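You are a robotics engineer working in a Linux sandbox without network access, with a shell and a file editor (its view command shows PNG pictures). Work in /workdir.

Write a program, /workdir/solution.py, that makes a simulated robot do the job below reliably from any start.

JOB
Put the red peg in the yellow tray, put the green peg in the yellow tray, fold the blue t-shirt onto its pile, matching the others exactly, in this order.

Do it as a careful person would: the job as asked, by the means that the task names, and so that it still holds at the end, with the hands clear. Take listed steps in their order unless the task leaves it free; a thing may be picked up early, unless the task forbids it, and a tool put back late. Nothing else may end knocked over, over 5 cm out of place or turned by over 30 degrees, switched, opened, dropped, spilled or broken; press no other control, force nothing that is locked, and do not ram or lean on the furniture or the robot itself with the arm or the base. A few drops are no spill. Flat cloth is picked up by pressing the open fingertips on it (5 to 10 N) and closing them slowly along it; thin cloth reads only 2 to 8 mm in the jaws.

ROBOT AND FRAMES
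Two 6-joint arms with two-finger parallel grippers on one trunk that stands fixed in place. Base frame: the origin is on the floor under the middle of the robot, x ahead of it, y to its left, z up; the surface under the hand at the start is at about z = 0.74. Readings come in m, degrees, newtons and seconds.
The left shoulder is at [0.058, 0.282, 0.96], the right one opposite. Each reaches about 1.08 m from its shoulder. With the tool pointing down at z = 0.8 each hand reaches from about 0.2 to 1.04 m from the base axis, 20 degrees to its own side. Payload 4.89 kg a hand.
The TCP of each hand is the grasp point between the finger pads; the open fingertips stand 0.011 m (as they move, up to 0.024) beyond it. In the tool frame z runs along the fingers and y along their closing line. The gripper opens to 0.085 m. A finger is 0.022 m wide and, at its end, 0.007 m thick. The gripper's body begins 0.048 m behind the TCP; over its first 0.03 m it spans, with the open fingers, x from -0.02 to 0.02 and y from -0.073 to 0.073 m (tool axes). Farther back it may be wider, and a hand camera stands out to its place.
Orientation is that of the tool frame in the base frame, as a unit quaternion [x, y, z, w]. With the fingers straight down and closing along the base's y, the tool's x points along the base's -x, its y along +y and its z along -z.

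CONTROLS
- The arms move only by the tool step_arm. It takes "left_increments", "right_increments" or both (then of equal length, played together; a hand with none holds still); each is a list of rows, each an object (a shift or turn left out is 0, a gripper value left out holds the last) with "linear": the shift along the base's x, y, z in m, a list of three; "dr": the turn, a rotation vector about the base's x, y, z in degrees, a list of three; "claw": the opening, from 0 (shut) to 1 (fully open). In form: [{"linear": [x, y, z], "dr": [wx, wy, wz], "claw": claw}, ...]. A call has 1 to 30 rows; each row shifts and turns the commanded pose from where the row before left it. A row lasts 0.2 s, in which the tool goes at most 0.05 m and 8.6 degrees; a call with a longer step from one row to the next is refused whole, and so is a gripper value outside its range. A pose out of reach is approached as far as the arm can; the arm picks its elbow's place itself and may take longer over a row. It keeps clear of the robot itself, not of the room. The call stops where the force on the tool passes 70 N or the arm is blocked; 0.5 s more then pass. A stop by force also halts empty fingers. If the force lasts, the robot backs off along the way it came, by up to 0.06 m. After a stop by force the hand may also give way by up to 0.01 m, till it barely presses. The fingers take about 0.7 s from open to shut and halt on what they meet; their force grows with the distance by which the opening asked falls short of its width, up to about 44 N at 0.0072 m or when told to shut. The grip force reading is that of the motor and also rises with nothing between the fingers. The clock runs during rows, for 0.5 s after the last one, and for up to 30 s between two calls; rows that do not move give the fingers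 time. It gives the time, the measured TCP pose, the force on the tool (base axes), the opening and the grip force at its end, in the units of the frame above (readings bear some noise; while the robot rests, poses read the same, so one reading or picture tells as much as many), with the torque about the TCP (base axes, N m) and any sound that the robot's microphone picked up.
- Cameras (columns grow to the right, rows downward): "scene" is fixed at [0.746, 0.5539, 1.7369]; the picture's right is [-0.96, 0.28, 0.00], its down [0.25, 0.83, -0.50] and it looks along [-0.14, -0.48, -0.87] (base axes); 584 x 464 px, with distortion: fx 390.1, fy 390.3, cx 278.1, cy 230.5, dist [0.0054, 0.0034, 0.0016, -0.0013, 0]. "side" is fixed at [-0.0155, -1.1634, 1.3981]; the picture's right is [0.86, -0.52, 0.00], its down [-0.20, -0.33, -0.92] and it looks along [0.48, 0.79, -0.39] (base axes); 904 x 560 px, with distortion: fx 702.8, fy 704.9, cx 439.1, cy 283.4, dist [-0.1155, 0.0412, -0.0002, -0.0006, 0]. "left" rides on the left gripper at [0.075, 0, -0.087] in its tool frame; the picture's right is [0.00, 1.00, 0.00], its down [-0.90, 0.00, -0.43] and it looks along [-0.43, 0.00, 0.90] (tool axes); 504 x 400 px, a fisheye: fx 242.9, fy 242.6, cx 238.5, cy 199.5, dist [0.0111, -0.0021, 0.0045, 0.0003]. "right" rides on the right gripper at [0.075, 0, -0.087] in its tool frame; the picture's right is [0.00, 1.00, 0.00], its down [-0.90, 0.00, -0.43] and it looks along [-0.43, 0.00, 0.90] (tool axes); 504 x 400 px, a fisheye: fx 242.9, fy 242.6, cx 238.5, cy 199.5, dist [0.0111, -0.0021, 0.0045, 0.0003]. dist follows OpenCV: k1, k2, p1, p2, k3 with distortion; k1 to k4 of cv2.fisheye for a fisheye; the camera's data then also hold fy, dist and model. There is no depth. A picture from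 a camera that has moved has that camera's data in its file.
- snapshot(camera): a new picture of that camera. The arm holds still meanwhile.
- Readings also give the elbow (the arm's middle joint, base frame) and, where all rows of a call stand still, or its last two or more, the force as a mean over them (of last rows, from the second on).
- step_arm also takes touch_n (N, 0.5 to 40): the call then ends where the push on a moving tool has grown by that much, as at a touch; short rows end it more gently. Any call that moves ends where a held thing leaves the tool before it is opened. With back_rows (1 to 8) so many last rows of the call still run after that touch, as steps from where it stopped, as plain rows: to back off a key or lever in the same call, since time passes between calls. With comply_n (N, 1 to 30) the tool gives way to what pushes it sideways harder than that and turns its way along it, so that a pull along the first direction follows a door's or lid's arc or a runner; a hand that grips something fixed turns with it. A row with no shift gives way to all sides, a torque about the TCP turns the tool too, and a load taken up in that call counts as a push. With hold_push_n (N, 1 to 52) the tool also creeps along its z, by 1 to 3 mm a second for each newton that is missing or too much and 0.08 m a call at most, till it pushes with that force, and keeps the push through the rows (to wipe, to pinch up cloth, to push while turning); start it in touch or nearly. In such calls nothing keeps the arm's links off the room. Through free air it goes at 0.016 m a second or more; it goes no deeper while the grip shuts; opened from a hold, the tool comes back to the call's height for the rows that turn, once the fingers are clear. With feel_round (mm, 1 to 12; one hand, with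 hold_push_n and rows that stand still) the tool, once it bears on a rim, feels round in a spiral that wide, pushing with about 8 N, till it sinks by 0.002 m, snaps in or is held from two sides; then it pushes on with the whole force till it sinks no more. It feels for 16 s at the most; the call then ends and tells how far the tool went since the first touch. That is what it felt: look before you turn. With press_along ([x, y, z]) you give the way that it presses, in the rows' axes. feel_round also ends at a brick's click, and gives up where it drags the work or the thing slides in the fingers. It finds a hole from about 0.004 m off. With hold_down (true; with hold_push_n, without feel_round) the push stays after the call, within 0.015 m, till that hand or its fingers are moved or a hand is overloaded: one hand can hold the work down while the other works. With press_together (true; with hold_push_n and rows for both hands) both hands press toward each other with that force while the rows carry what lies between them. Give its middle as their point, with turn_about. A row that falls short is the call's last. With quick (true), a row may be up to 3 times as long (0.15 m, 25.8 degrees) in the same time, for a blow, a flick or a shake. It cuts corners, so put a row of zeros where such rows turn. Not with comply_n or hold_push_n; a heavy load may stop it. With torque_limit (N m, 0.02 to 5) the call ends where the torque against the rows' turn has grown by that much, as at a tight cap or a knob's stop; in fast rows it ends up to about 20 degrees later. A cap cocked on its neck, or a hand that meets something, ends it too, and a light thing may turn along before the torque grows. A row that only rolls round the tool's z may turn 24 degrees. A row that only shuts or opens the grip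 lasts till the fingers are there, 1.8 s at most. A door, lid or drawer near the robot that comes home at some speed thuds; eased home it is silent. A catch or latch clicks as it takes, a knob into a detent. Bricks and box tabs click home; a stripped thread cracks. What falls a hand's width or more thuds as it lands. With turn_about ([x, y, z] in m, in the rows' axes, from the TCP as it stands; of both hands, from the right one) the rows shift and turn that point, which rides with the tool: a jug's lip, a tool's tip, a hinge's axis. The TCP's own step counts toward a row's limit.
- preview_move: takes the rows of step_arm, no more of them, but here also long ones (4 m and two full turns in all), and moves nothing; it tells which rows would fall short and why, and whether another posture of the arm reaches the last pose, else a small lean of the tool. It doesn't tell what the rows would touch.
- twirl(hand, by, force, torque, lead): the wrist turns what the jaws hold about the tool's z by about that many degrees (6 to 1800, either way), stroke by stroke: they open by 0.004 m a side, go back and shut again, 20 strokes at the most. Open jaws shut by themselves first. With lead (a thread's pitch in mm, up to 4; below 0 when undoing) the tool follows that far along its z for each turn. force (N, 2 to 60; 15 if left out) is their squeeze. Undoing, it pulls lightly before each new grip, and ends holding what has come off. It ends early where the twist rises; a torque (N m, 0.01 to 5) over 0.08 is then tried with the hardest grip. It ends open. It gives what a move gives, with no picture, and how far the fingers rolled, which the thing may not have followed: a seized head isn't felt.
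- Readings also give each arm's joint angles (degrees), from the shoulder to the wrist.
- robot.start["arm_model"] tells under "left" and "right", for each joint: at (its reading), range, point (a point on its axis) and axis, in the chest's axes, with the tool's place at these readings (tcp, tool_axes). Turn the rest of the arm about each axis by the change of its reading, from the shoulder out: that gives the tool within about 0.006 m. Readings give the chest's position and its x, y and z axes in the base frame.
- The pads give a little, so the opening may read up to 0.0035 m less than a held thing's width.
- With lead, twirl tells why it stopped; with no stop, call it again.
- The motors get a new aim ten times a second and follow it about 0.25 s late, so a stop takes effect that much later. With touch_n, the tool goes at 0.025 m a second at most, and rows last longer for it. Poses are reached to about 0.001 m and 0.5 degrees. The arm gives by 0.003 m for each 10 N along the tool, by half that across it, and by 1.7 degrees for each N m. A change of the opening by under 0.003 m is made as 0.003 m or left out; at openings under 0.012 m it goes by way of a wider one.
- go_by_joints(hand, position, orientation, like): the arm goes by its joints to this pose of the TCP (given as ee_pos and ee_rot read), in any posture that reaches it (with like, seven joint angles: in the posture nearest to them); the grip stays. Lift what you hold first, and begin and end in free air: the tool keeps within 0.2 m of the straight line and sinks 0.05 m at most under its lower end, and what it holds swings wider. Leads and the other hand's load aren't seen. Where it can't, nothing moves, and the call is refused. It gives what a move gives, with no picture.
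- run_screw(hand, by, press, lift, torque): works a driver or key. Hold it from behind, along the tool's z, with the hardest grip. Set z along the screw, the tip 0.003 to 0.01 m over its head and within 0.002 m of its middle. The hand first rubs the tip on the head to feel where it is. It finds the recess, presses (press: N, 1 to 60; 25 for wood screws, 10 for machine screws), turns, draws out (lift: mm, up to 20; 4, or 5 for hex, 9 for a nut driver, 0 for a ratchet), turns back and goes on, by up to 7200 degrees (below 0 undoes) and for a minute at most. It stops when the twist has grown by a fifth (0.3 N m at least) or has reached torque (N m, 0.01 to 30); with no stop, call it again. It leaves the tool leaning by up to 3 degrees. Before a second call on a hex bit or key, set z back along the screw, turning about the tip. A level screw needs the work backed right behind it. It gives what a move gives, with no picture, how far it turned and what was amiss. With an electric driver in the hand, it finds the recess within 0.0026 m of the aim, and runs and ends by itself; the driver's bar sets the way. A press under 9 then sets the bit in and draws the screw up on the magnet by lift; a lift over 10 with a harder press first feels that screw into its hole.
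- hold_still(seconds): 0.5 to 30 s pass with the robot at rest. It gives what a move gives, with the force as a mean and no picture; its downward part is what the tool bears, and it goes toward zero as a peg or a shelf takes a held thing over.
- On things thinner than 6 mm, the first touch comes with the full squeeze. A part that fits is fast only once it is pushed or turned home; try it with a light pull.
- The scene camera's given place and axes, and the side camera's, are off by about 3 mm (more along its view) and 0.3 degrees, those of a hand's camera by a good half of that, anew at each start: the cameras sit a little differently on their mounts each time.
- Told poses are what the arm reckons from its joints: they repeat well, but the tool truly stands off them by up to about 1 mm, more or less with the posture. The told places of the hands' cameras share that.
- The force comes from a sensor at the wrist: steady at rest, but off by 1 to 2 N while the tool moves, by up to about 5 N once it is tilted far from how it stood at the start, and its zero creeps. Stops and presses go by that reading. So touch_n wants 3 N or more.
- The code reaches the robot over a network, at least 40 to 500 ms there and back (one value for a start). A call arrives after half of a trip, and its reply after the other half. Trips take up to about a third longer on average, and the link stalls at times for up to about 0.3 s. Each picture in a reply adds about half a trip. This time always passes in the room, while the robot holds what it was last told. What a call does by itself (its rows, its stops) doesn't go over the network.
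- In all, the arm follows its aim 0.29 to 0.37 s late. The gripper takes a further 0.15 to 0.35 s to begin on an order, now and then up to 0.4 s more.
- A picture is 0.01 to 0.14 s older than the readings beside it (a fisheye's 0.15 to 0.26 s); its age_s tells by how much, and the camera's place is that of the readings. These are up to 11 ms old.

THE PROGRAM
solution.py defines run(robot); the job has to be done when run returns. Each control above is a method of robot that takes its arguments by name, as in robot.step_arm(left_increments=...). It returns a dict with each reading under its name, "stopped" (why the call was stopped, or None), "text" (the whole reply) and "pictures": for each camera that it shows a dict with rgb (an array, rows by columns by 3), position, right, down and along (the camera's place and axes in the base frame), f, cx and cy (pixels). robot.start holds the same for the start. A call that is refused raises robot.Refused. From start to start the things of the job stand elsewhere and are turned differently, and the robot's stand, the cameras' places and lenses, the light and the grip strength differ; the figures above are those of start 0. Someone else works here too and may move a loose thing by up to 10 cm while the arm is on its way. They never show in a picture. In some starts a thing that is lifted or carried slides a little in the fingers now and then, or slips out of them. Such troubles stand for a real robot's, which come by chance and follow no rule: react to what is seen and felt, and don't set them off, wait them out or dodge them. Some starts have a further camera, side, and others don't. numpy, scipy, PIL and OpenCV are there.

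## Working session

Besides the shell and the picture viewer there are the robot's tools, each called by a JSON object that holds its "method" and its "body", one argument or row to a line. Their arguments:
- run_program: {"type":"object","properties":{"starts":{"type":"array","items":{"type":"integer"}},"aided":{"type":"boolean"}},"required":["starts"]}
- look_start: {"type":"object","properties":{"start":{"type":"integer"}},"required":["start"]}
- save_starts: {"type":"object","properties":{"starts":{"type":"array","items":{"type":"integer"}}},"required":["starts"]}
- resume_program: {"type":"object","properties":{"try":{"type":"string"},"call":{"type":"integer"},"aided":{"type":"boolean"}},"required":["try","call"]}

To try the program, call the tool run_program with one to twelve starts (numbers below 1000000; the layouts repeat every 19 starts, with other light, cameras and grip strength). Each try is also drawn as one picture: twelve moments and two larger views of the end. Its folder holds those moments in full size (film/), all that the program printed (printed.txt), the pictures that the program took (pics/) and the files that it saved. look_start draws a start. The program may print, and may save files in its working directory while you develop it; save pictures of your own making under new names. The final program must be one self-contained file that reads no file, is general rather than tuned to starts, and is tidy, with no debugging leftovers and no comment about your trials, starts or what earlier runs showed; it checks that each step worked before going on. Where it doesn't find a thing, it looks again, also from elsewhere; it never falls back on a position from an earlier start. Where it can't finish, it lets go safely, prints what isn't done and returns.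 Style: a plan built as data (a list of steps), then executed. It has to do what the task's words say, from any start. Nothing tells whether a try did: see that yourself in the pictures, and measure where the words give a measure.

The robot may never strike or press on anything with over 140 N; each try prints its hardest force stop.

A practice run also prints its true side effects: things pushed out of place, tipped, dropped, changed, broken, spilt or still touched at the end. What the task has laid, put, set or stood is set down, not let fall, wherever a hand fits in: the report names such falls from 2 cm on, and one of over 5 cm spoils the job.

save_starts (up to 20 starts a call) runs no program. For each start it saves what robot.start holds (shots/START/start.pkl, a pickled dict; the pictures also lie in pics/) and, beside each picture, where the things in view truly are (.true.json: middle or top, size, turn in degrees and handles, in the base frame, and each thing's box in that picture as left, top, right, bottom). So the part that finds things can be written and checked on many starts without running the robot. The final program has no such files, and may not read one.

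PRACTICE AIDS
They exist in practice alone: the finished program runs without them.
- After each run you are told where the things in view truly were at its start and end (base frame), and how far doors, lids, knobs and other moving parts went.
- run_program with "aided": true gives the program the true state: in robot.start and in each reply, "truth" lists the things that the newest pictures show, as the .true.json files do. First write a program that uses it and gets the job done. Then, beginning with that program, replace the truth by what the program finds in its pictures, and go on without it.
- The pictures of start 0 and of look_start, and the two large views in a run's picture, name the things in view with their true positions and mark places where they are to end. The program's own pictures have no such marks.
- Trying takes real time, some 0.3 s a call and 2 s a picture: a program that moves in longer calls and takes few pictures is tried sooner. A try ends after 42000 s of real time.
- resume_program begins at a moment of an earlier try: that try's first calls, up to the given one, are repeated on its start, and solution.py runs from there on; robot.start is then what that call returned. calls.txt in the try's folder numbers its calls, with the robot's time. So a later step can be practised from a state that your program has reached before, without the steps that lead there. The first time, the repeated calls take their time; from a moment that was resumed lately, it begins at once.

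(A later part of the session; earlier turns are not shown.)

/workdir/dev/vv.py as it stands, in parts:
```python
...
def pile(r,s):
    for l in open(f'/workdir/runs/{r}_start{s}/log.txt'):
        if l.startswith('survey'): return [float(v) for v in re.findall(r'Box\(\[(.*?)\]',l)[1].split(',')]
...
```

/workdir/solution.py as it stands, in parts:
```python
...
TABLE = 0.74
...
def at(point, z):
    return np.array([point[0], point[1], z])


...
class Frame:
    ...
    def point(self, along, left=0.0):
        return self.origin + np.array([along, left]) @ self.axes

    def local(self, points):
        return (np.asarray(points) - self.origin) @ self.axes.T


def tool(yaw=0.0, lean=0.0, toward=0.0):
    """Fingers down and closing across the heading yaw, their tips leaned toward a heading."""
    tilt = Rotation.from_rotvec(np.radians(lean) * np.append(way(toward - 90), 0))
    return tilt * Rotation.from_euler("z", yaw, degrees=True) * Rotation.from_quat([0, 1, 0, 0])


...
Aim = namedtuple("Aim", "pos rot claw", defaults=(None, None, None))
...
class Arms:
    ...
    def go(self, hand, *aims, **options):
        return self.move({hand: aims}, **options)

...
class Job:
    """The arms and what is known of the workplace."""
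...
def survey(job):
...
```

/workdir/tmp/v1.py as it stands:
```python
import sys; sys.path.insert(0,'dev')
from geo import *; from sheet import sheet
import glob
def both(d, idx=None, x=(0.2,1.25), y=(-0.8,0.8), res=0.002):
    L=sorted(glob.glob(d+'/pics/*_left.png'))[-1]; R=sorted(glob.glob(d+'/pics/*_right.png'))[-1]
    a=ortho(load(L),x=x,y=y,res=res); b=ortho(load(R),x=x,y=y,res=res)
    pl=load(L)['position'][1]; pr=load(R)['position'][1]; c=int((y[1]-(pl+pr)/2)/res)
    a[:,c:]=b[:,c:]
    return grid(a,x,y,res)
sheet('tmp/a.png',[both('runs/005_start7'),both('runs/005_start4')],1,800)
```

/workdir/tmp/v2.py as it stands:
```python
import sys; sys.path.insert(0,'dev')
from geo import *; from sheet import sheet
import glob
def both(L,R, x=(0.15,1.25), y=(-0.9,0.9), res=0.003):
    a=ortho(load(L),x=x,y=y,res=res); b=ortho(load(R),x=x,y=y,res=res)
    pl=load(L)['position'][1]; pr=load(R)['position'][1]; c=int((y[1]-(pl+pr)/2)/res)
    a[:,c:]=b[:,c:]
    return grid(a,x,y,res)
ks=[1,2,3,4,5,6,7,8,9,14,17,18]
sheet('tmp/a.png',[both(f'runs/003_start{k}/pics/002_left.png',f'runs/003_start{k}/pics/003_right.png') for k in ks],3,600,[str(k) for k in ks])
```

```bash
cd /workdir && cat dev/p3_pegs.py; sed -n '/^def fold_in_half/,$p' dev/p4_shirt_012.txt
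```

```text
# ---------------------------------------------------------------- the workplace

class Job:
    """The arms and what is known of the workplace."""

    def __init__(self, robot):
        self.arms = Arms(robot)
        self.table = self.pile = self.tray = None
        self.pictures = []


def hover(hand, point, z, yaw, opening=None):
    pos = at(point, z)
    return Aim(pos, leaned(hand, pos, yaw), opening)


def overview(job, shift=(0.0, 0.0)):
    """Raise both open hands over the table and take a picture with each."""
    job.arms.move({hand: [hover(hand, np.add(spot, shift), 1.33, 0.0, 1.0)]
                   for hand, spot in zip(HANDS, ((0.57, 0.25), (0.57, -0.33)))})
    job.pictures = [job.arms.picture(hand) for hand in HANDS]
    return Top(job.pictures, TABLE + 0.005)


def search(job, what, finder):
    """What the finder makes of an overview, taken from further places if it finds nothing."""
    for shift in ((0.0, 0.0), (0.08, -0.12), (-0.08, 0.08)):
        found = finder(overview(job, shift))
        if found is not None:
            return found
    raise Unfinished("cannot see " + what)


def survey(job):
    def workplace(top):
        found = (find_table(top), find_tray(Top(job.pictures, TABLE + TRAY_RIM / 2)),
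                 find_pile(Top(job.pictures, PILE_TOP - 0.012)))
        return found if all(found) else None

    job.table, job.tray, job.pile = search(job, "the table with the tray and the pile", workplace)
    log("survey", np.round(job.table, 3), job.tray, job.pile)  # dev


# ---------------------------------------------------------------- the pegs

PEG_MIDDLE = 0.009
TRAY_FLOOR, TRAY_RIM = 0.004, 0.03
PILE_TOP = TABLE + 0.039
PEG_OPENING = 0.046
OVER_TABLE, OVER_RIM, OVER_CLOTH = 0.028, 0.043, 0.075  # heights at which a peg is carried


def peg_grip(point, floor, yaw, lean):
    """The tool pose that holds a peg lying on the floor at point, along the heading yaw."""
    rot = tool(yaw, lean, yaw)
    tilt = np.radians(abs(lean))
    z = floor + 0.003 + TIPS * np.cos(tilt) + 0.011 * np.sin(tilt)
    return at(point - 0.015 * rot.apply([0, 0, 1])[:2], z), rot


def peg_lean(hand, point, yaw, leans=(0, 10, -10, 20, -20)):
    """The least lean along the peg with which the hand can take it and lift it, or None."""
    for lean in leans:
        pos, rot = peg_grip(point, TABLE, yaw, lean)
        if reaches(hand, pos + [0, 0, 0.03], rot):
            return lean
    return None


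def aim_at_peg(job, hand, colour, peg):
    """Bring the open hand over the peg until a close look finds it where it was expected."""
    for _ in range(4):
        job.arms.go(hand, hover(hand, peg.origin, TABLE + 0.17, peg.heading, 1.0))
        top = Top.around([job.arms.picture(hand)], TABLE + PEG_MIDDLE, peg.origin, 0.17)
        seen = find_peg(top, colour, job.table)
        log("   peg", colour, peg, "->", seen)  # dev
        if seen is None:
            break
        if length(seen.origin - peg.origin) < 0.02 and abs(wrap(seen.heading - peg.heading, 180)) < 20:
            return Box(seen.origin, peg.heading + wrap(seen.heading - peg.heading, 180), seen.size), top
        peg = seen
    return None, None


def free_grip(top, peg, colour):
    """How far from the peg's middle to grip it so that the fingers meet nothing else."""
    others = top.colour["blue"] | top.colour["green" if colour == "red" else "red"]
    along, across = np.abs(peg.local(top.xy[others])[:, 1]) < PEG_OPENING / 2 + 0.009, peg.local(top.xy[others])[:, 0]
    offsets = sorted(np.linspace(-0.036, 0.036, 13), key=abs)
    return min(offsets, key=lambda offset: max(20, np.sum(along & (np.abs(across - offset) < 0.012))))


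def take_peg(job, hand, colour, peg):
    """Grip the peg. Gives the heading and lean of the grip, or None if the peg is not held."""
    arms = job.arms
    peg, top = aim_at_peg(job, hand, colour, peg)
    lean = peg and peg_lean(hand, peg.origin, peg.heading)
    if lean is None:
        return None
    offset = free_grip(top, peg, colour)
    pos, rot = peg_grip(peg.point(offset), TABLE, peg.heading, lean)
    arms.go(hand, Aim(pos + [0, 0, 0.045], rot, claw(PEG_OPENING)))
    arms.go(hand, Aim(pos), touch_n=5)
    arms.go(hand, Aim(claw=0.0))
    held = holds_peg(job, hand)
    if held and abs(offset) < 0.015:
        return peg.heading, lean
    if held:
        arms.go(hand, Aim(arms.pos[hand] + np.append(np.sign(offset) * 0.07 * way(peg.heading), 0.001)), step=0.02)
    let_go(job, hand, PEG_OPENING)
    return None


def let_go(job, hand, opening):
    arms = job.arms
    arms.go(hand, Aim(claw=claw(opening)))
    back = arms.pos[hand] - 0.06 * arms.rot[hand].apply([0, 0, 1])
    arms.go(hand, Aim(back), hover(hand, back, TABLE + 0.19, 0.0, 1.0))


def holds_peg(job, hand):
    return 0.008 < job.arms.width(hand) < 0.03 and "left the tool" not in (job.arms.reading["stopped"] or "")


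def carry_peg(job, hand, point, yaw, lean, height):
    """Carry the held peg this high over the table to point. True if it is still held."""
    arms = job.arms
    pos, rot = peg_grip(point, TABLE + height, yaw, lean)
    arms.go(hand, Aim(at(arms.pos[hand], pos[2])), Aim(pos, rot), step=0.03)
    return holds_peg(job, hand)


def put_peg_down(job, hand, point, floor, yaw, lean, height):
    """Carry the peg to point and set it on the floor there, unless it slips out on the way."""
    if holds_peg(job, hand) and carry_peg(job, hand, point, yaw, lean, height):
        pos, rot = peg_grip(point, floor, yaw, lean)
        job.arms.go(hand, Aim(pos - [0, 0, 0.002], rot), touch_n=4)
    let_go(job, hand, job.arms.width(hand) + 0.012)


def crosses(top, clearance, start, end):
    """Whether the straight way from start to end comes close to cloth."""
    line = np.linspace(start[:2], end[:2], 30)
    return top.sample(clearance, line).min() < 0.04


def hand_over_spot(job, top, colour, peg, lean):
    """A bare spot that both hands reach, with the heading in which the peg is to lie there."""
    to_cloth = top.distance_to(top.cloth)
    taken = top.cloth | top.colour["yellow"] | top.colour["green" if colour == "red" else "red"]
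    room = top.distance_to(taken)
    spots = []
    for x in np.arange(job.table.near + 0.06, job.table.far - 0.12, 0.025):
        for y in np.arange(-0.2, job.table.left - 0.22, 0.025):
            spot = np.array([x, y])
            if top.sample(room, spot) < 0.07:
                continue
            yaw = heading_of(at(spot, 0) - arm_base("right"))
            next_lean = peg_lean("right", spot, yaw)
            if next_lean is not None and peg_lean("left", spot, yaw, [lean]) is not None:
                detours = crosses(top, to_cloth, peg, spot) + 2 * crosses(top, to_cloth, spot, job.tray.origin)
                spots.append((detours + 0.01 * abs(next_lean) + length(spot - job.tray.origin), x, y, yaw))
    if not spots:
        raise Unfinished("there is no bare spot to pass the peg on")
    _, x, y, yaw = min(spots)
    return np.array([x, y]), yaw


def pass_peg_on(job, top, colour, lean):
    """The left hand lays its peg where the right hand reaches it."""
    start = job.arms.pos["left"]
    spot, yaw = hand_over_spot(job, top, colour, start, lean)
    log("   spot", spot, yaw)  # dev
    height = OVER_CLOTH if crosses(top, top.distance_to(top.cloth), start, spot) else OVER_TABLE
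    put_peg_down(job, "left", spot, TABLE, yaw, lean, height)


def tray_in_place(job, lean):
    """Hold the peg just past the tray and look whether the tray still stands where it was seen."""
    pos = peg_grip(job.tray.origin + [0.065, 0.0], TABLE + OVER_RIM, 0.0, lean)[0]
    job.arms.go("right", Aim(pos, leaned("right", pos, 0.0, lean)), step=0.03)
    top = Top.around([job.arms.picture("right")], TABLE + TRAY_RIM - 0.005, job.tray.origin, 0.25, 0.002)
    parts = top.patches(top.colour["yellow"] & ~top.cloth, 0.003)
    log("   tray", job.tray, "->", [(Box.tightest(top.xy[p]), job.tray.holds(top.xy[p], 0.012).mean()) for p in parts])  # dev
    return bool(parts) and job.tray.holds(top.xy[parts[0]], 0.012).mean() > 0.9


def lay_peg_in_tray(job, top, colour, yaw, lean):
    """The right hand lays its peg in the free half of the tray, or back again if the tray has gone."""
    place, floor = job.arms.pos["right"][:2], TABLE
    beside = job.tray.origin + [0.02, 0.14]
    height = OVER_CLOTH if crosses(top, top.distance_to(top.cloth), place, beside) else OVER_RIM
    if carry_peg(job, "right", beside, 0.0, lean, height) and tray_in_place(job, lean):
        other = find_peg(top, "green" if colour == "red" else "red", job.table)
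        halves = [job.tray.point(side * 0.024) for side in (-1, 1)]
        place = max(halves, key=lambda half: length(half - other.origin) if other else 0)
        floor, height, yaw = TABLE + TRAY_FLOOR, OVER_RIM, wrap(job.tray.heading + 90, 180)
    put_peg_down(job, "right", place, floor, yaw, lean, height)


def put_peg_in_tray(job, colour):
    def peg_and_tray(top):
        found = top, find_peg(top, colour, job.table), find_tray(Top(job.pictures, TABLE + TRAY_RIM / 2))
        return found if all(found) else None

    for _ in range(9):
        top, peg, job.tray = search(job, f"the {colour} peg and the tray", peg_and_tray)
        if job.tray.holds([peg.point(end * 0.025) for end in (-1, 1)]).all():
            return
        hand = "left" if peg_lean("right", peg.origin, peg.heading) is None else "right"
        grip = take_peg(job, hand, colour, peg)
        if grip and hand == "left":
            pass_peg_on(job, top, colour, grip[1])
        elif grip:
            lay_peg_in_tray(job, top, colour, *grip)
    raise Unfinished(f"the {colour} peg would not go into the tray")


def fold_in_half(job):
    """Take both shoulders and lay them on the hem."""
    shirt = look_at_shirt(job)
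    neck, fit = shirt.collar(TO_FOLD, TO_FOLD, ALONG)
    sides = {"left": shirt.side(neck, -0.6, -0.08, -1), "right": shirt.side(neck, -0.6, -0.08, 1)}
    strip = Frame(np.mean([side.origin for side in sides.values()], axis=0), np.mean([side.heading for side in sides.values()]))
    note(lambda: ("   strip", neck.origin.round(3), round(neck.heading, 1), round(fit, 2), [round(float(s.heading), 1) for s in sides.values()], strip.local(neck.origin).round(3), "widths", [np.round(shirt.ends(Frame(strip.point(u), strip.heading + 90)), 3).tolist() for u in (-0.035, -0.15, -0.3, -0.45, -0.6)]))  # dev
    spare = farthest_hang(job.pile) - 0.015 - HEM_PLACE
    upper = min((BOTH_HALVES + spare) / 2, FOLDED_LENGTH) if spare > -0.025 else 0.3
    upper = max(upper, 0.325) if spare > -0.025 else upper
    land = (0.04 if not V["turn5"] else 0.0) + 2 * (0.355 - upper)
    log("   spare", round(spare, 3), "upper", round(upper, 3), "land", round(land, 3))  # dev
    fold = Frame(strip.point(NECK_TIP[0] - upper), strip.heading - 90)
    edges = shirt.ends(Frame(strip.point(-0.04), strip.heading + 90))
    grips, ends, hems = {}, {}, []
    for hand, edge in zip(HANDS, edges):
        hem, shoulder = shirt.ends(strip, np.sign(edge) * 0.12)
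        log("     ", hand, round(hem, 3), round(shoulder, 3))  # dev
        grips[hand] = edge_grip(strip, shoulder - 0.028, edge, 0.04, 0.003, 90, 90 if V["turn5"] and hand == "right" else -90)
        hems.append(sides[hand].point(hem))
        ends[hand] = fold.local(sides[hand].point(hem + land, -np.sign(edge) * 0.013))
    job.strip = Frame(np.mean(hems, axis=0), strip.heading)
    pinch(job, **grips)
    fold_over(job, fold, grips, ends, 0.93, TABLE + 0.026, 25, V["turn5"])


def print_on(top, mask):
    marks = [top.xy[printed].mean(axis=0) for printed in top.prints() if mask[printed].mean() > 0.9]
    return marks[0] if marks else None


def lay_on_pile(job):
    """Pinch both ends of the fold, let the shirt hang from it and lay it on the pile, far end first."""
    pile = job.pile
    shirt = look_at_shirt(job)
    middle = job.strip.point(0.15)
    fold = shirt.side(Frame(middle, job.strip.heading - 90), -0.11, 0.11, 1)
    across = Frame(middle, fold.heading)
    edge = across.local(fold.origin)[1]
    right_end, left_end = shirt.ends(across, edge - 0.035)
    bundle = Frame(across.point((left_end + right_end) / 2, edge), fold.heading - 90)
    mark = print_on(Top(job.pictures, TABLE + 0.025), shirt.top.grown(shirt.mask, 0.02))
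    upper = bundle.local(mark)[0] - PRINT[0] + NECK_TIP[0] if "DRY" not in globals() else 0.345
    lower = BOTH_HALVES - upper
    note(lambda: ("   bundle", bundle.origin.round(3), round(bundle.heading, 1), "width", round(left_end - right_end, 3), "upper", round(upper, 3), "print", bundle.local(mark).round(3), "lengths", [np.round(shirt.ends(bundle, s), 3).tolist() for s in (0.12, 0.071, 0, -0.071, -0.12)]))  # dev
    half = (left_end - right_end) / 2 - 0.022
    lefts = {"left": half, "right": -half} if V["hands6"] == 2 else {"right": 0.0}
    if V["pinch6"] == "end":
        grips = {hand: edge_grip(across, (left_end + right_end) / 2 + left, edge, 0.045, 0.006, 90, -180 * (hand == "left")) for hand, left in lefts.items()}
    else:
        grips = {hand: edge_grip(bundle, 0.022, left + np.sign(left) * 0.022, 0.045, 0.006, 90, -90) for hand, left in lefts.items()}
    pinch(job, **grips)
    yaws = {hand: (grip.yaw, grip.yaw + pile.heading - bundle.heading) for hand, grip in grips.items()}
    drop = max(upper, lower) - 0.025
    farthest = farthest_hang(pile) if V["hands6"] == 2 else 0.25
    near_end = HEM_PLACE - lower if upper < FOLDED_LENGTH - 0.008 else FAR_END - (FOLDED_LENGTH + upper) / 2
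    start = min(near_end + 0.025 + drop + 0.015, farthest)
    end = min(near_end + 0.025, start - drop - 0.005)
    job.neck = pile.point(end - 0.025 + upper - NECK_TIP[0])
    job.hem = end - 0.025 + lower
    log("   start", round(start, 3), "end", round(end, 3), "drop", round(drop, 3), "hem", round(job.hem, 3))  # dev

    def station(along, height, share=0.0):
        leans = {"left": (35 * share, -90 + V["lean6"]), "right": (V["lean6"] * share, 0)}
        return {hand: hold(hand, at(pile.point(along, np.sign(left) * min(abs(left), CORNER + 0.004)), PILE_TOP + height),
                           yaws[hand][1], *leans[hand], 0.007) for hand, left in lefts.items()}

    carry(job, *({hand: hold(hand, at(bundle.point(along, left), TABLE + height), grips[hand].yaw) for hand, left in lefts.items()}
                 for along, height in ((0.12, 0.18), (0.2, drop + 0.08))))
    peek(job)  # dev
    goal = station(start - 0.08, drop + 0.04)
    carry(job, *(swing(job, goal, yaws) if V["hands6"] == 2 else [goal]))
    carry(job, station(start, drop + 0.02), step=0.025)
    peek(job)  # dev
    carry(job, station(start - 0.01, drop), station((start + end) / 2 - 0.01, drop / 2 + 0.01, 0.7),
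          station(end + 0.025, 0.04, 1), station(end, 0.018, 1), step=0.03)
    peek(job)  # dev
    release(job, *lefts, opening=0.04)


def look_at_pile(job):
    pile = job.pile
    job.arms.move({"left": [Aim(at((0.55, 0.15), 1.15), tool(), 1.0)],
                   "right": [hover("right", pile.point(0.03), 1.18, pile.heading, 1.0)]})
    top = Top.around([job.arms.picture("right")], PILE_TOP + 0.02, pile.origin, 0.36, 0.0015)
    peek(job)  # dev
    if "DRY" in globals(): return job.neck  # dev
    mark = print_on(top, top.cloth)
    note(lambda: ("   on pile", *(f(pile.local(top.xy[top.patches(top.cloth, 0.02)[0]]), axis=0).round(3) for f in (np.min, np.max)), "neck", pile.local(mark - PRINT @ pile.axes).round(3), "reckoned", pile.local(job.neck).round(3)))  # dev
    return job.neck if mark is None else mark - PRINT @ pile.axes


def draw_out(job):
    """Draw the upper half of the shirt forward until its collar lies on those of the pile."""
    pile = job.pile
    if job.hem < HEM_PLACE - 0.025:
        neck = look_at_pile(job)
        slide(job, pile.point(job.hem - 0.018), (HEM_PLACE - job.hem) * pile.axes[0], OPENING)
    for _ in range(2):
        neck = look_at_pile(job)
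        error = pile.point(FAR_END - NECK_TIP[0]) - neck
        log("   draw", pile.local(neck).round(3), error.round(3))  # dev
        if length(error) < 0.008 or length(error) > 0.2:
            return
        front = Frame(neck, pile.heading)
        if V["pull"] == "centre":
            slide(job, front.point(-0.025), error, OPENING)
        elif V["pull"] == "shoulders":
            for left in (0.085, -0.085):
                slide(job, front.point(-0.025 + (left < 0) * 0.3 * error[0], left), error * (0.7 if left < 0 else 1), 0.04)
        else:
            pinch(job, right=Grip(front.point(-0.025), pile.heading, 0.035, PILE_TOP + 0.002))
            start = job.arms.pos["right"]
            job.arms.go("right", Aim(start + [0, 0, 0.02]), Aim(start + at(error, 0.02)), Aim(start + at(error, 0.005)), step=0.025)
            release(job, "right", opening=0.04)
        job.neck = neck + error
    look_at_pile(job)  # dev


def slide(job, start, by, opening):
    rot = tool(job.pile.heading)
    z = PILE_TOP + 0.001 + np.interp(opening, (0.04, OPENING), (FINGERTIP, 0.011))
    job.arms.go("right", Aim(at(start, z + 0.09), rot, claw(opening)), Aim(at(start, z + 0.04)))
    job.arms.go("right", Aim(at(start, z + 0.01)), Aim(at(start, z)), Aim(), Aim(at(start + by, z)), step=0.018)
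    job.arms.go("right", Aim(at(start + by, z + 0.06)))
```

```bash
cd /workdir && cat dev/dry.py dev/vv.py dev/v1.py dev/v2.py; ls runs | tr '\n' ' '
```

```text
"""dry run: a fake robot that only integrates the rows and checks reach"""
import sys, pickle, json, numpy as np, importlib.util, os
from scipy.spatial.transform import Rotation as Rot
src=open('/workdir/solution.py').read(); os.chdir('/workdir/tmp'); G={'DRY':True}; exec(src,G); K={'np':np}; exec(open('/workdir/dev/kin.py').read(),K); G.update(joints=K['joints'],clearance=K['clearance']); sys.path.insert(0,'/workdir/dev'); from geo import load; import glob
class Fake:
    class Refused(Exception): pass
    def __init__(s,k):
        s.start=pickle.load(open(f'/workdir/shots/{k}/start.pkl','rb')); tr={}
        for c in ('scene','side','left','right'):
            for t in json.load(open(f'/workdir/shots/{k}/pics/000_{c}.true.json'))['things']: tr[(t['name'],t.get('centre',[0])[-1])]=t
        s.start['truth']=list(tr.values()); s.s=dict(s.start); s.n=0; s.k=k; s.YL=[t for t in s.start['truth'] if t['name']=='peg tray'][0]['top'][1]+1.19
    def step_arm(s,**kw):
        r=dict(s.s); k=3 if kw.get('quick') else 1; H=('left','right')
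        p={h:np.array(r[h+'_ee_pos']) for h in H}; q={h:Rot.from_quat(r[h+'_ee_rot']) for h in H}
        n=max(len(kw.get(h+'_increments',[])) for h in H); J={h:[] for h in H}; U={h:0 for h in H}; C=[]
        for i in range(n):
            for h in H:
                row=kw[h+'_increments'][i] if h+'_increments' in kw else {}
                l=np.array(row.get('linear',[0,0,0])); d=np.array(row.get('dr',[0,0,0]))
                assert np.linalg.norm(l)<=0.05*k+1e-9 and np.linalg.norm(d)<=8.6*k+1e-9,(l,d)
                p[h]=p[h]+l; q[h]=Rot.from_rotvec(np.radians(d))*q[h]; j,u=G['joints'](h,p[h],q[h]); U[h]=max(U[h],u); J[h].append(j)
            C.append(G['clearance']((p['left'],q['left']),(p['right'],q['right'])))
        msg=''
        for h in H:
            r[h+'_ee_pos']=p[h].tolist(); r[h+'_ee_rot']=q[h].as_quat().tolist()
            j=np.array(J[h]); lo=np.array([-170,-95,2,-66,15,-172]); hi=np.array([170,112,162,273,165,172])
            if U[h]>0.996 or (j<lo).any() or (j>hi).any(): msg+=f' {h} use {U[h]:.2f} {j.min(0).round()} {j.max(0).round()}'
        c=min(C,key=lambda c:c[0]); y=max(c[2] for c in C)
        if c[0]<0.04: msg+=f' clear {c[0]:.3f} {int(c[1][0]),int(c[1][1])}'
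        if y>s.YL-0.02: msg+=f' wall {y-s.YL:.3f}'
        r['t']+=0.2*n+0.7; s.n+=1
        if msg: print('  call',s.n,G['DEV'].get('stage'),sys._getframe(2).f_code.co_name,sys._getframe(3).f_lineno,msg)
        s.s=r; return r
    def snapshot(s,camera):
        s.s['t']+=0.15; s.n+=1; f=sorted(glob.glob(f'/workdir/runs/003_start{s.k}/pics/00[23]_{camera}.png'))
        return dict(s.s,pictures={camera:load(f[0])}) if f else dict(s.s,pictures=s.start['pictures'])
    def hold_still(s,seconds): s.s['t']+=seconds; s.n+=1; return s.s
import cv2
def thing(job,name): return [t for t in job.arms.robot.start['truth'] if t['name']==name]
def DRY_SURVEY(job):
    T=thing(job,'peg tray')[0]['top']; job.table=G['Table'](T[0]-.48,T[0]+.27,T[1]+1.19,T[1]-.41); G['overview'](job)
    job.pile=G['Box']((T[0]-.265,([t['centre'][1] for t in thing(job,'folded blue t-shirt')]+[T[1]])[0]),2,(.35,.275))
def DRY_TOP(job,poly=None):
    top=G['Top']([],.74); st=G['DEV']['stage']; X0=job.table.near; Fr=G['Frame']; U=G['UPPER_OUTLINE']
    def shirt(fr,left,right,hem=.654):
        half=np.vstack([U,[(-.24,.225),(-.654,.235)]]); P=np.vstack([half*[1,-1],half[::-1]]); 
        Q=[]
        for a,b in zip(P,np.roll(P,-1,0)): Q+=list(np.linspace(a,b,20))
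        Q=np.array(Q); Q[:,1]=Q[:,1].clip(-right,left); Q[:,0]=Q[:,0].clip(-hem,1); return fr.origin+Q@fr.axes
    Y=G['NECK_Y']; x3=max(X0+.03,.43)-.015+.14
    if poly is None:
        if st=='spread_shirt':
            sh=thing(job,'blue t-shirt')[0]; N=np.array(sh['neck'][:2]); poly=shirt(Fr(N,G['heading_of'](np.array(sh['own_corners'][3][:2])-N)-109.7),1,.19,.33)
        elif st=='fold_first_side': poly=shirt(Fr((max(X0,.37)+.2,Y),90),.215,1)
        elif st=='fold_second_side': poly=shirt(Fr((x3,Y),90),.14,1)
        elif st=='fold_in_half': poly=shirt(Fr((x3,Y),90),.14,.14)
        elif 0: pass
        else: poly=[(x3-.14,Y-.66),(x3+.14,Y-.66),(x3+.14,Y-.365),(x3-.14,Y-.365)]
    m=np.zeros(top.seen.shape,np.uint8); cv2.fillPoly(m,[np.round((np.array(poly)-top.low)/top.cell).astype('i4')[:,::-1]],1); top.cloth=m>0; return top
G.update(DRY_SURVEY=DRY_SURVEY,DRY_TOP=DRY_TOP)
for k in sys.argv[1:]:
    f=Fake(int(k)); print('start',k); G['run'](f); print('  t',round(f.s['t'],1))
import sys; sys.path.insert(0,'/workdir/dev')
from stages import *
def P(r,s,n): return glob.glob(f'/workdir/runs/{r}_start{s}/pics/{n:03d}_*.png')[0]
def M(r,s,a): return mosaic([P(r,s,a),P(r,s,a+1)],(0.25,1.15),(-0.35,0.55),0.002)
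def pile(r,s):
    for l in open(f'/workdir/runs/{r}_start{s}/log.txt'):
        if l.startswith('survey'): return [float(v) for v in re.findall(r'Box\(\[(.*?)\]',l)[1].split(',')]
def T(r,s,a,z=0.8,w=0.27):
    x,y=pile(r,s); return ortho(load(P(r,s,a)),z,(x-w,x+w),(y-w,y+w),0.001)
def B(r,s,a): return ortho(load(P(r,s,a)),0.765,(0.33,0.87),(-0.38,0.16),0.001)
def S(r,s,a,c=None,w=170):
    p=load(P(r,s,a))
    if c is None: c=(*pile(r,s),0.82)
    u,v=project(p,np.array(c)); im=cv2.copyMakeBorder(cv2.imread(P(r,s,a)),400,400,400,400,0)
    return im[int(v)+400-w:int(v)+400+w,int(u)+400-w:int(u)+400+w]
from vv import *
r='012'; ims=[]
for s,a in ((1,(144,148,152,155)),(4,(146,151,155,158)),(0,(155,159,162,165))):
    x,y=pile(r,s)
    ims+=[S(r,s,a[0],(.55,-.1,.95),170),S(r,s,a[1],(x+.1,y,.95),210),S(r,s,a[2]),T(r,s,a[3])]
sheet('/tmp/a.png',ims,4,420)
import sys; sys.path.insert(0,'dev')
from stages import *
import json
def tail(run,s,n):
    d=f'runs/{run}_start{s}'; return pics(d)[-n:]
if __name__=='__main__':
    for s in sys.argv[2:]:
        print(s,[f'{n}{c[:2]}' for n,c,f in pics(f'runs/{sys.argv[1]}_start{s}') if n>75])
002_start0 003_start1 003_start14 003_start17 003_start18 003_start2 003_start3 003_start4 003_start5 003_start6 003_start7 003_start8 003_start9 004_start0 004_start12 004_start14 004_start4 004_start7 004_start9 005_start0 005_start12 005_start14 005_start4 005_start7 005_start9 006_start1 007_start2 008_start0 008_start1 008_start14 008_start4 008_start6 008_start7 009_start0 009_start1 009_start14 009_start4 009_start6 009_start7 010_start0 010_start1 010_start12 010_start3 010_start4 010_start7 011_start0 011_start1 011_start13 011_start14 011_start4 011_start5 012_start0 012_start1 012_start13 012_start14 012_start4 012_start5 013_start10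 013_start11 013_start14 013_start2 013_start8 013_start9 
```

```bash
cd /workdir && cat > dev/e9.py <<'EOF'

V = {}
def run(robot):
    job = Job(robot); survey(job); arms, pile = job.arms, job.pile
    rot = tool(pile.heading + 90)
    z = TABLE + 0.011 + 0.005
    def spot(left, dz=0.0): return at(pile.point(0, left), z + dz)
    arms.go("right", Aim(spot(-0.185, 0.12), rot, 1.0), Aim(spot(-0.185, 0.03)))
    arms.go("right", Aim(spot(-0.185)), touch_n=5)
    arms.go("right", Aim(spot(-0.12)), touch_n=8)
    print(arms.reading["stopped"], arms.reading["right_ft_force"], pile.local(arms.pos["right"][:2]).round(3))
    arms.go("right", Aim(arms.pos["right"] + [0, -0.02, 0]), Aim(arms.pos["right"] + [0, -0.02, 0.1]))
    old = job.pile; survey(job); print(old, job.pile)
EOF
cat dev/build.sh; sh dev/build.sh e9.py && python3 -c "import ast;ast.parse(open('solution.py').read())"; nproc; free -g | head -2
```

```text
cd /workdir/dev; cat p0_dev.py p1_base.py p2_see.py p2b_shape.py p3_pegs.py p4_shirt.py "$@" > ../solution.py
2
               total        used        free      shared  buff/cache   available
Mem:               3           0           3           0           0           3
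```

{"method": "run_program", "body": {
  "starts": [14],
  "aided": true
}}

```text
start 14: the program crashed; ended at 23 s after 19 calls; force stops 0; side effects: none; picture: runs/014_start14/film.png
truly, at the start (base frame, m): red peg middle [0.818, 0.352, 0.748], turned -67.0 degrees; peg tray top [0.93, -0.59, 0.744], turned -90.0 degrees; green peg middle [0.791, 0.211, 0.748], turned 152.0 degrees; blue t-shirt middle [0.671, -0.157, 0.749], its own corners (two of the hem, then the upper outer ends) [[0.697, -0.18, 0.767], [0.657, -0.062, 0.75], [0.721, -0.264, 0.771], [0.693, 0.165, 0.741]], the middle of its top edge [0.829, -0.195, 0.742], 44% lying open; folded blue t-shirt middle [0.664, -0.576, 0.769], turned -88.0 degrees; folded blue t-shirt middle [0.682, -0.582, 0.749], turned -91.0 degrees
truly, at the end (base frame, m): red peg middle [0.818, 0.352, 0.748], turned -67.0 degrees; peg tray top [0.93, -0.59, 0.744], turned -90.0 degrees; green peg middle [0.791, 0.211, 0.748], turned 152.0 degrees; blue t-shirt middle [0.671, -0.157, 0.749], its own corners (two of the hem, then the upper outer ends) [[0.697, -0.18, 0.767], [0.657, -0.062, 0.75], [0.721, -0.264, 0.771], [0.693, 0.165, 0.741]], the middle of its top edge [0.829, -0.195, 0.742], 44% lying open
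None [0.0, -1.3, 0.2] [-0.   -0.12]
Traceback (most recent call last):
  File "solution.py", line 981, in run
    old = job.pile; survey(job); print(old, job.pile)
                    ~~~~~~^^^^^
  File "solution.py", line 456, in survey
    job.table, job.tray, job.pile = search(job, "the table with the tray and the pile", workplace)
                                    ~~~~~~^^^^^^^^^^^^^^^^^^^^^^^^^^^^^^^^^^^^^^^^^^^^^^^^^^^^^^^^
  File "solution.py", line 447, in search
    raise Unfinished("cannot see " + what)
<run_path>.Unfinished: cannot see the table with the tray and the pile
```

```bash
cd /workdir && grep -v '^     T ' runs/014_start14/log.txt | cut -c1-220; ls runs/014_start14/pics | grep png
```

```text
1 [overview<search<survey] t=2.1 rows=7 wall=5 stop=None | l [0.57, 0.25, 1.33] Fz -0.2 w 0.0853 ff 0.0 | r [0.57, -0.33, 1.33] Fz -0.3 w 0.0853 ff 0.1
2 snap left
3 snap right
4 [overview<search<survey] t=3.9 rows=3 wall=4 stop=None | l [0.651, 0.129, 1.329] Fz -0.2 w 0.0853 ff 0.1 | r [0.651, -0.451, 1.33] Fz -0.6 w 0.0853 ff 0.1
5 snap left
6 snap right
survey [ 0.45   1.205  0.592 -1.   ] Box([0.9262, -0.5938], -90.0, [0.1325, 0.1225]) Box([0.657, -0.5828], 2.0, [0.3517, 0.2791])
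7 [] t=7.8 rows=14 wall=7 stop=None | l [0.65, 0.13, 1.33] Fz 0.1 w 0.0853 ff 0.1 | r [0.663, -0.768, 0.787] Fz 0.5 w 0.0853 ff 0.0
8 [] t=9.6 rows=1 wall=4 stop=None | l [0.65, 0.13, 1.33] Fz -0.1 w 0.0853 ff 0.0 | r [0.664, -0.768, 0.757] Fz 0.4 w 0.0853 ff 0.1
9 [] t=12.9 rows=2 wall=19 stop=None | l [0.65, 0.13, 1.33] Fz -0.1 w 0.0853 ff 0.1 | r [0.661, -0.704, 0.757] Fz 0.2 w 0.0853 ff 0.0
10 [] t=14.4 rows=4 wall=7 stop=None | l [0.65, 0.13, 1.33] Fz -0.2 w 0.0853 ff 0.0 | r [0.661, -0.723, 0.857] Fz -0.2 w 0.0853 ff 0.0
11 [overview<search<survey] t=17.6 rows=13 wall=6 stop=None | l [0.57, 0.249, 1.33] Fz 0.0 w 0.0853 ff 0.2 | r [0.57, -0.331, 1.331] Fz -0.1 w 0.0853 ff 0.3
12 snap left
13 snap right
14 [overview<search<survey] t=20.1 rows=3 wall=4 stop=None | l [0.65, 0.129, 1.33] Fz -0.1 w 0.0853 ff 0.1 | r [0.65, -0.449, 1.332] Fz 0.2 w 0.0853 ff 0.0
15 snap left
16 snap right
17 [overview<search<survey] t=23.2 rows=6 wall=5 stop=None | l [0.489, 0.33, 1.33] Fz 0.1 w 0.0853 ff 0.1 | r [0.49, -0.25, 1.331] Fz 0.4 w 0.0853 ff 0.1
18 snap left
19 snap right
000_left.png
000_right.png
000_scene.png
000_side.png
002_left.png
003_right.png
005_left.png
006_right.png
014_left.png
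015_right.png
018_left.png
019_right.png
021_left.png
022_right.png
```

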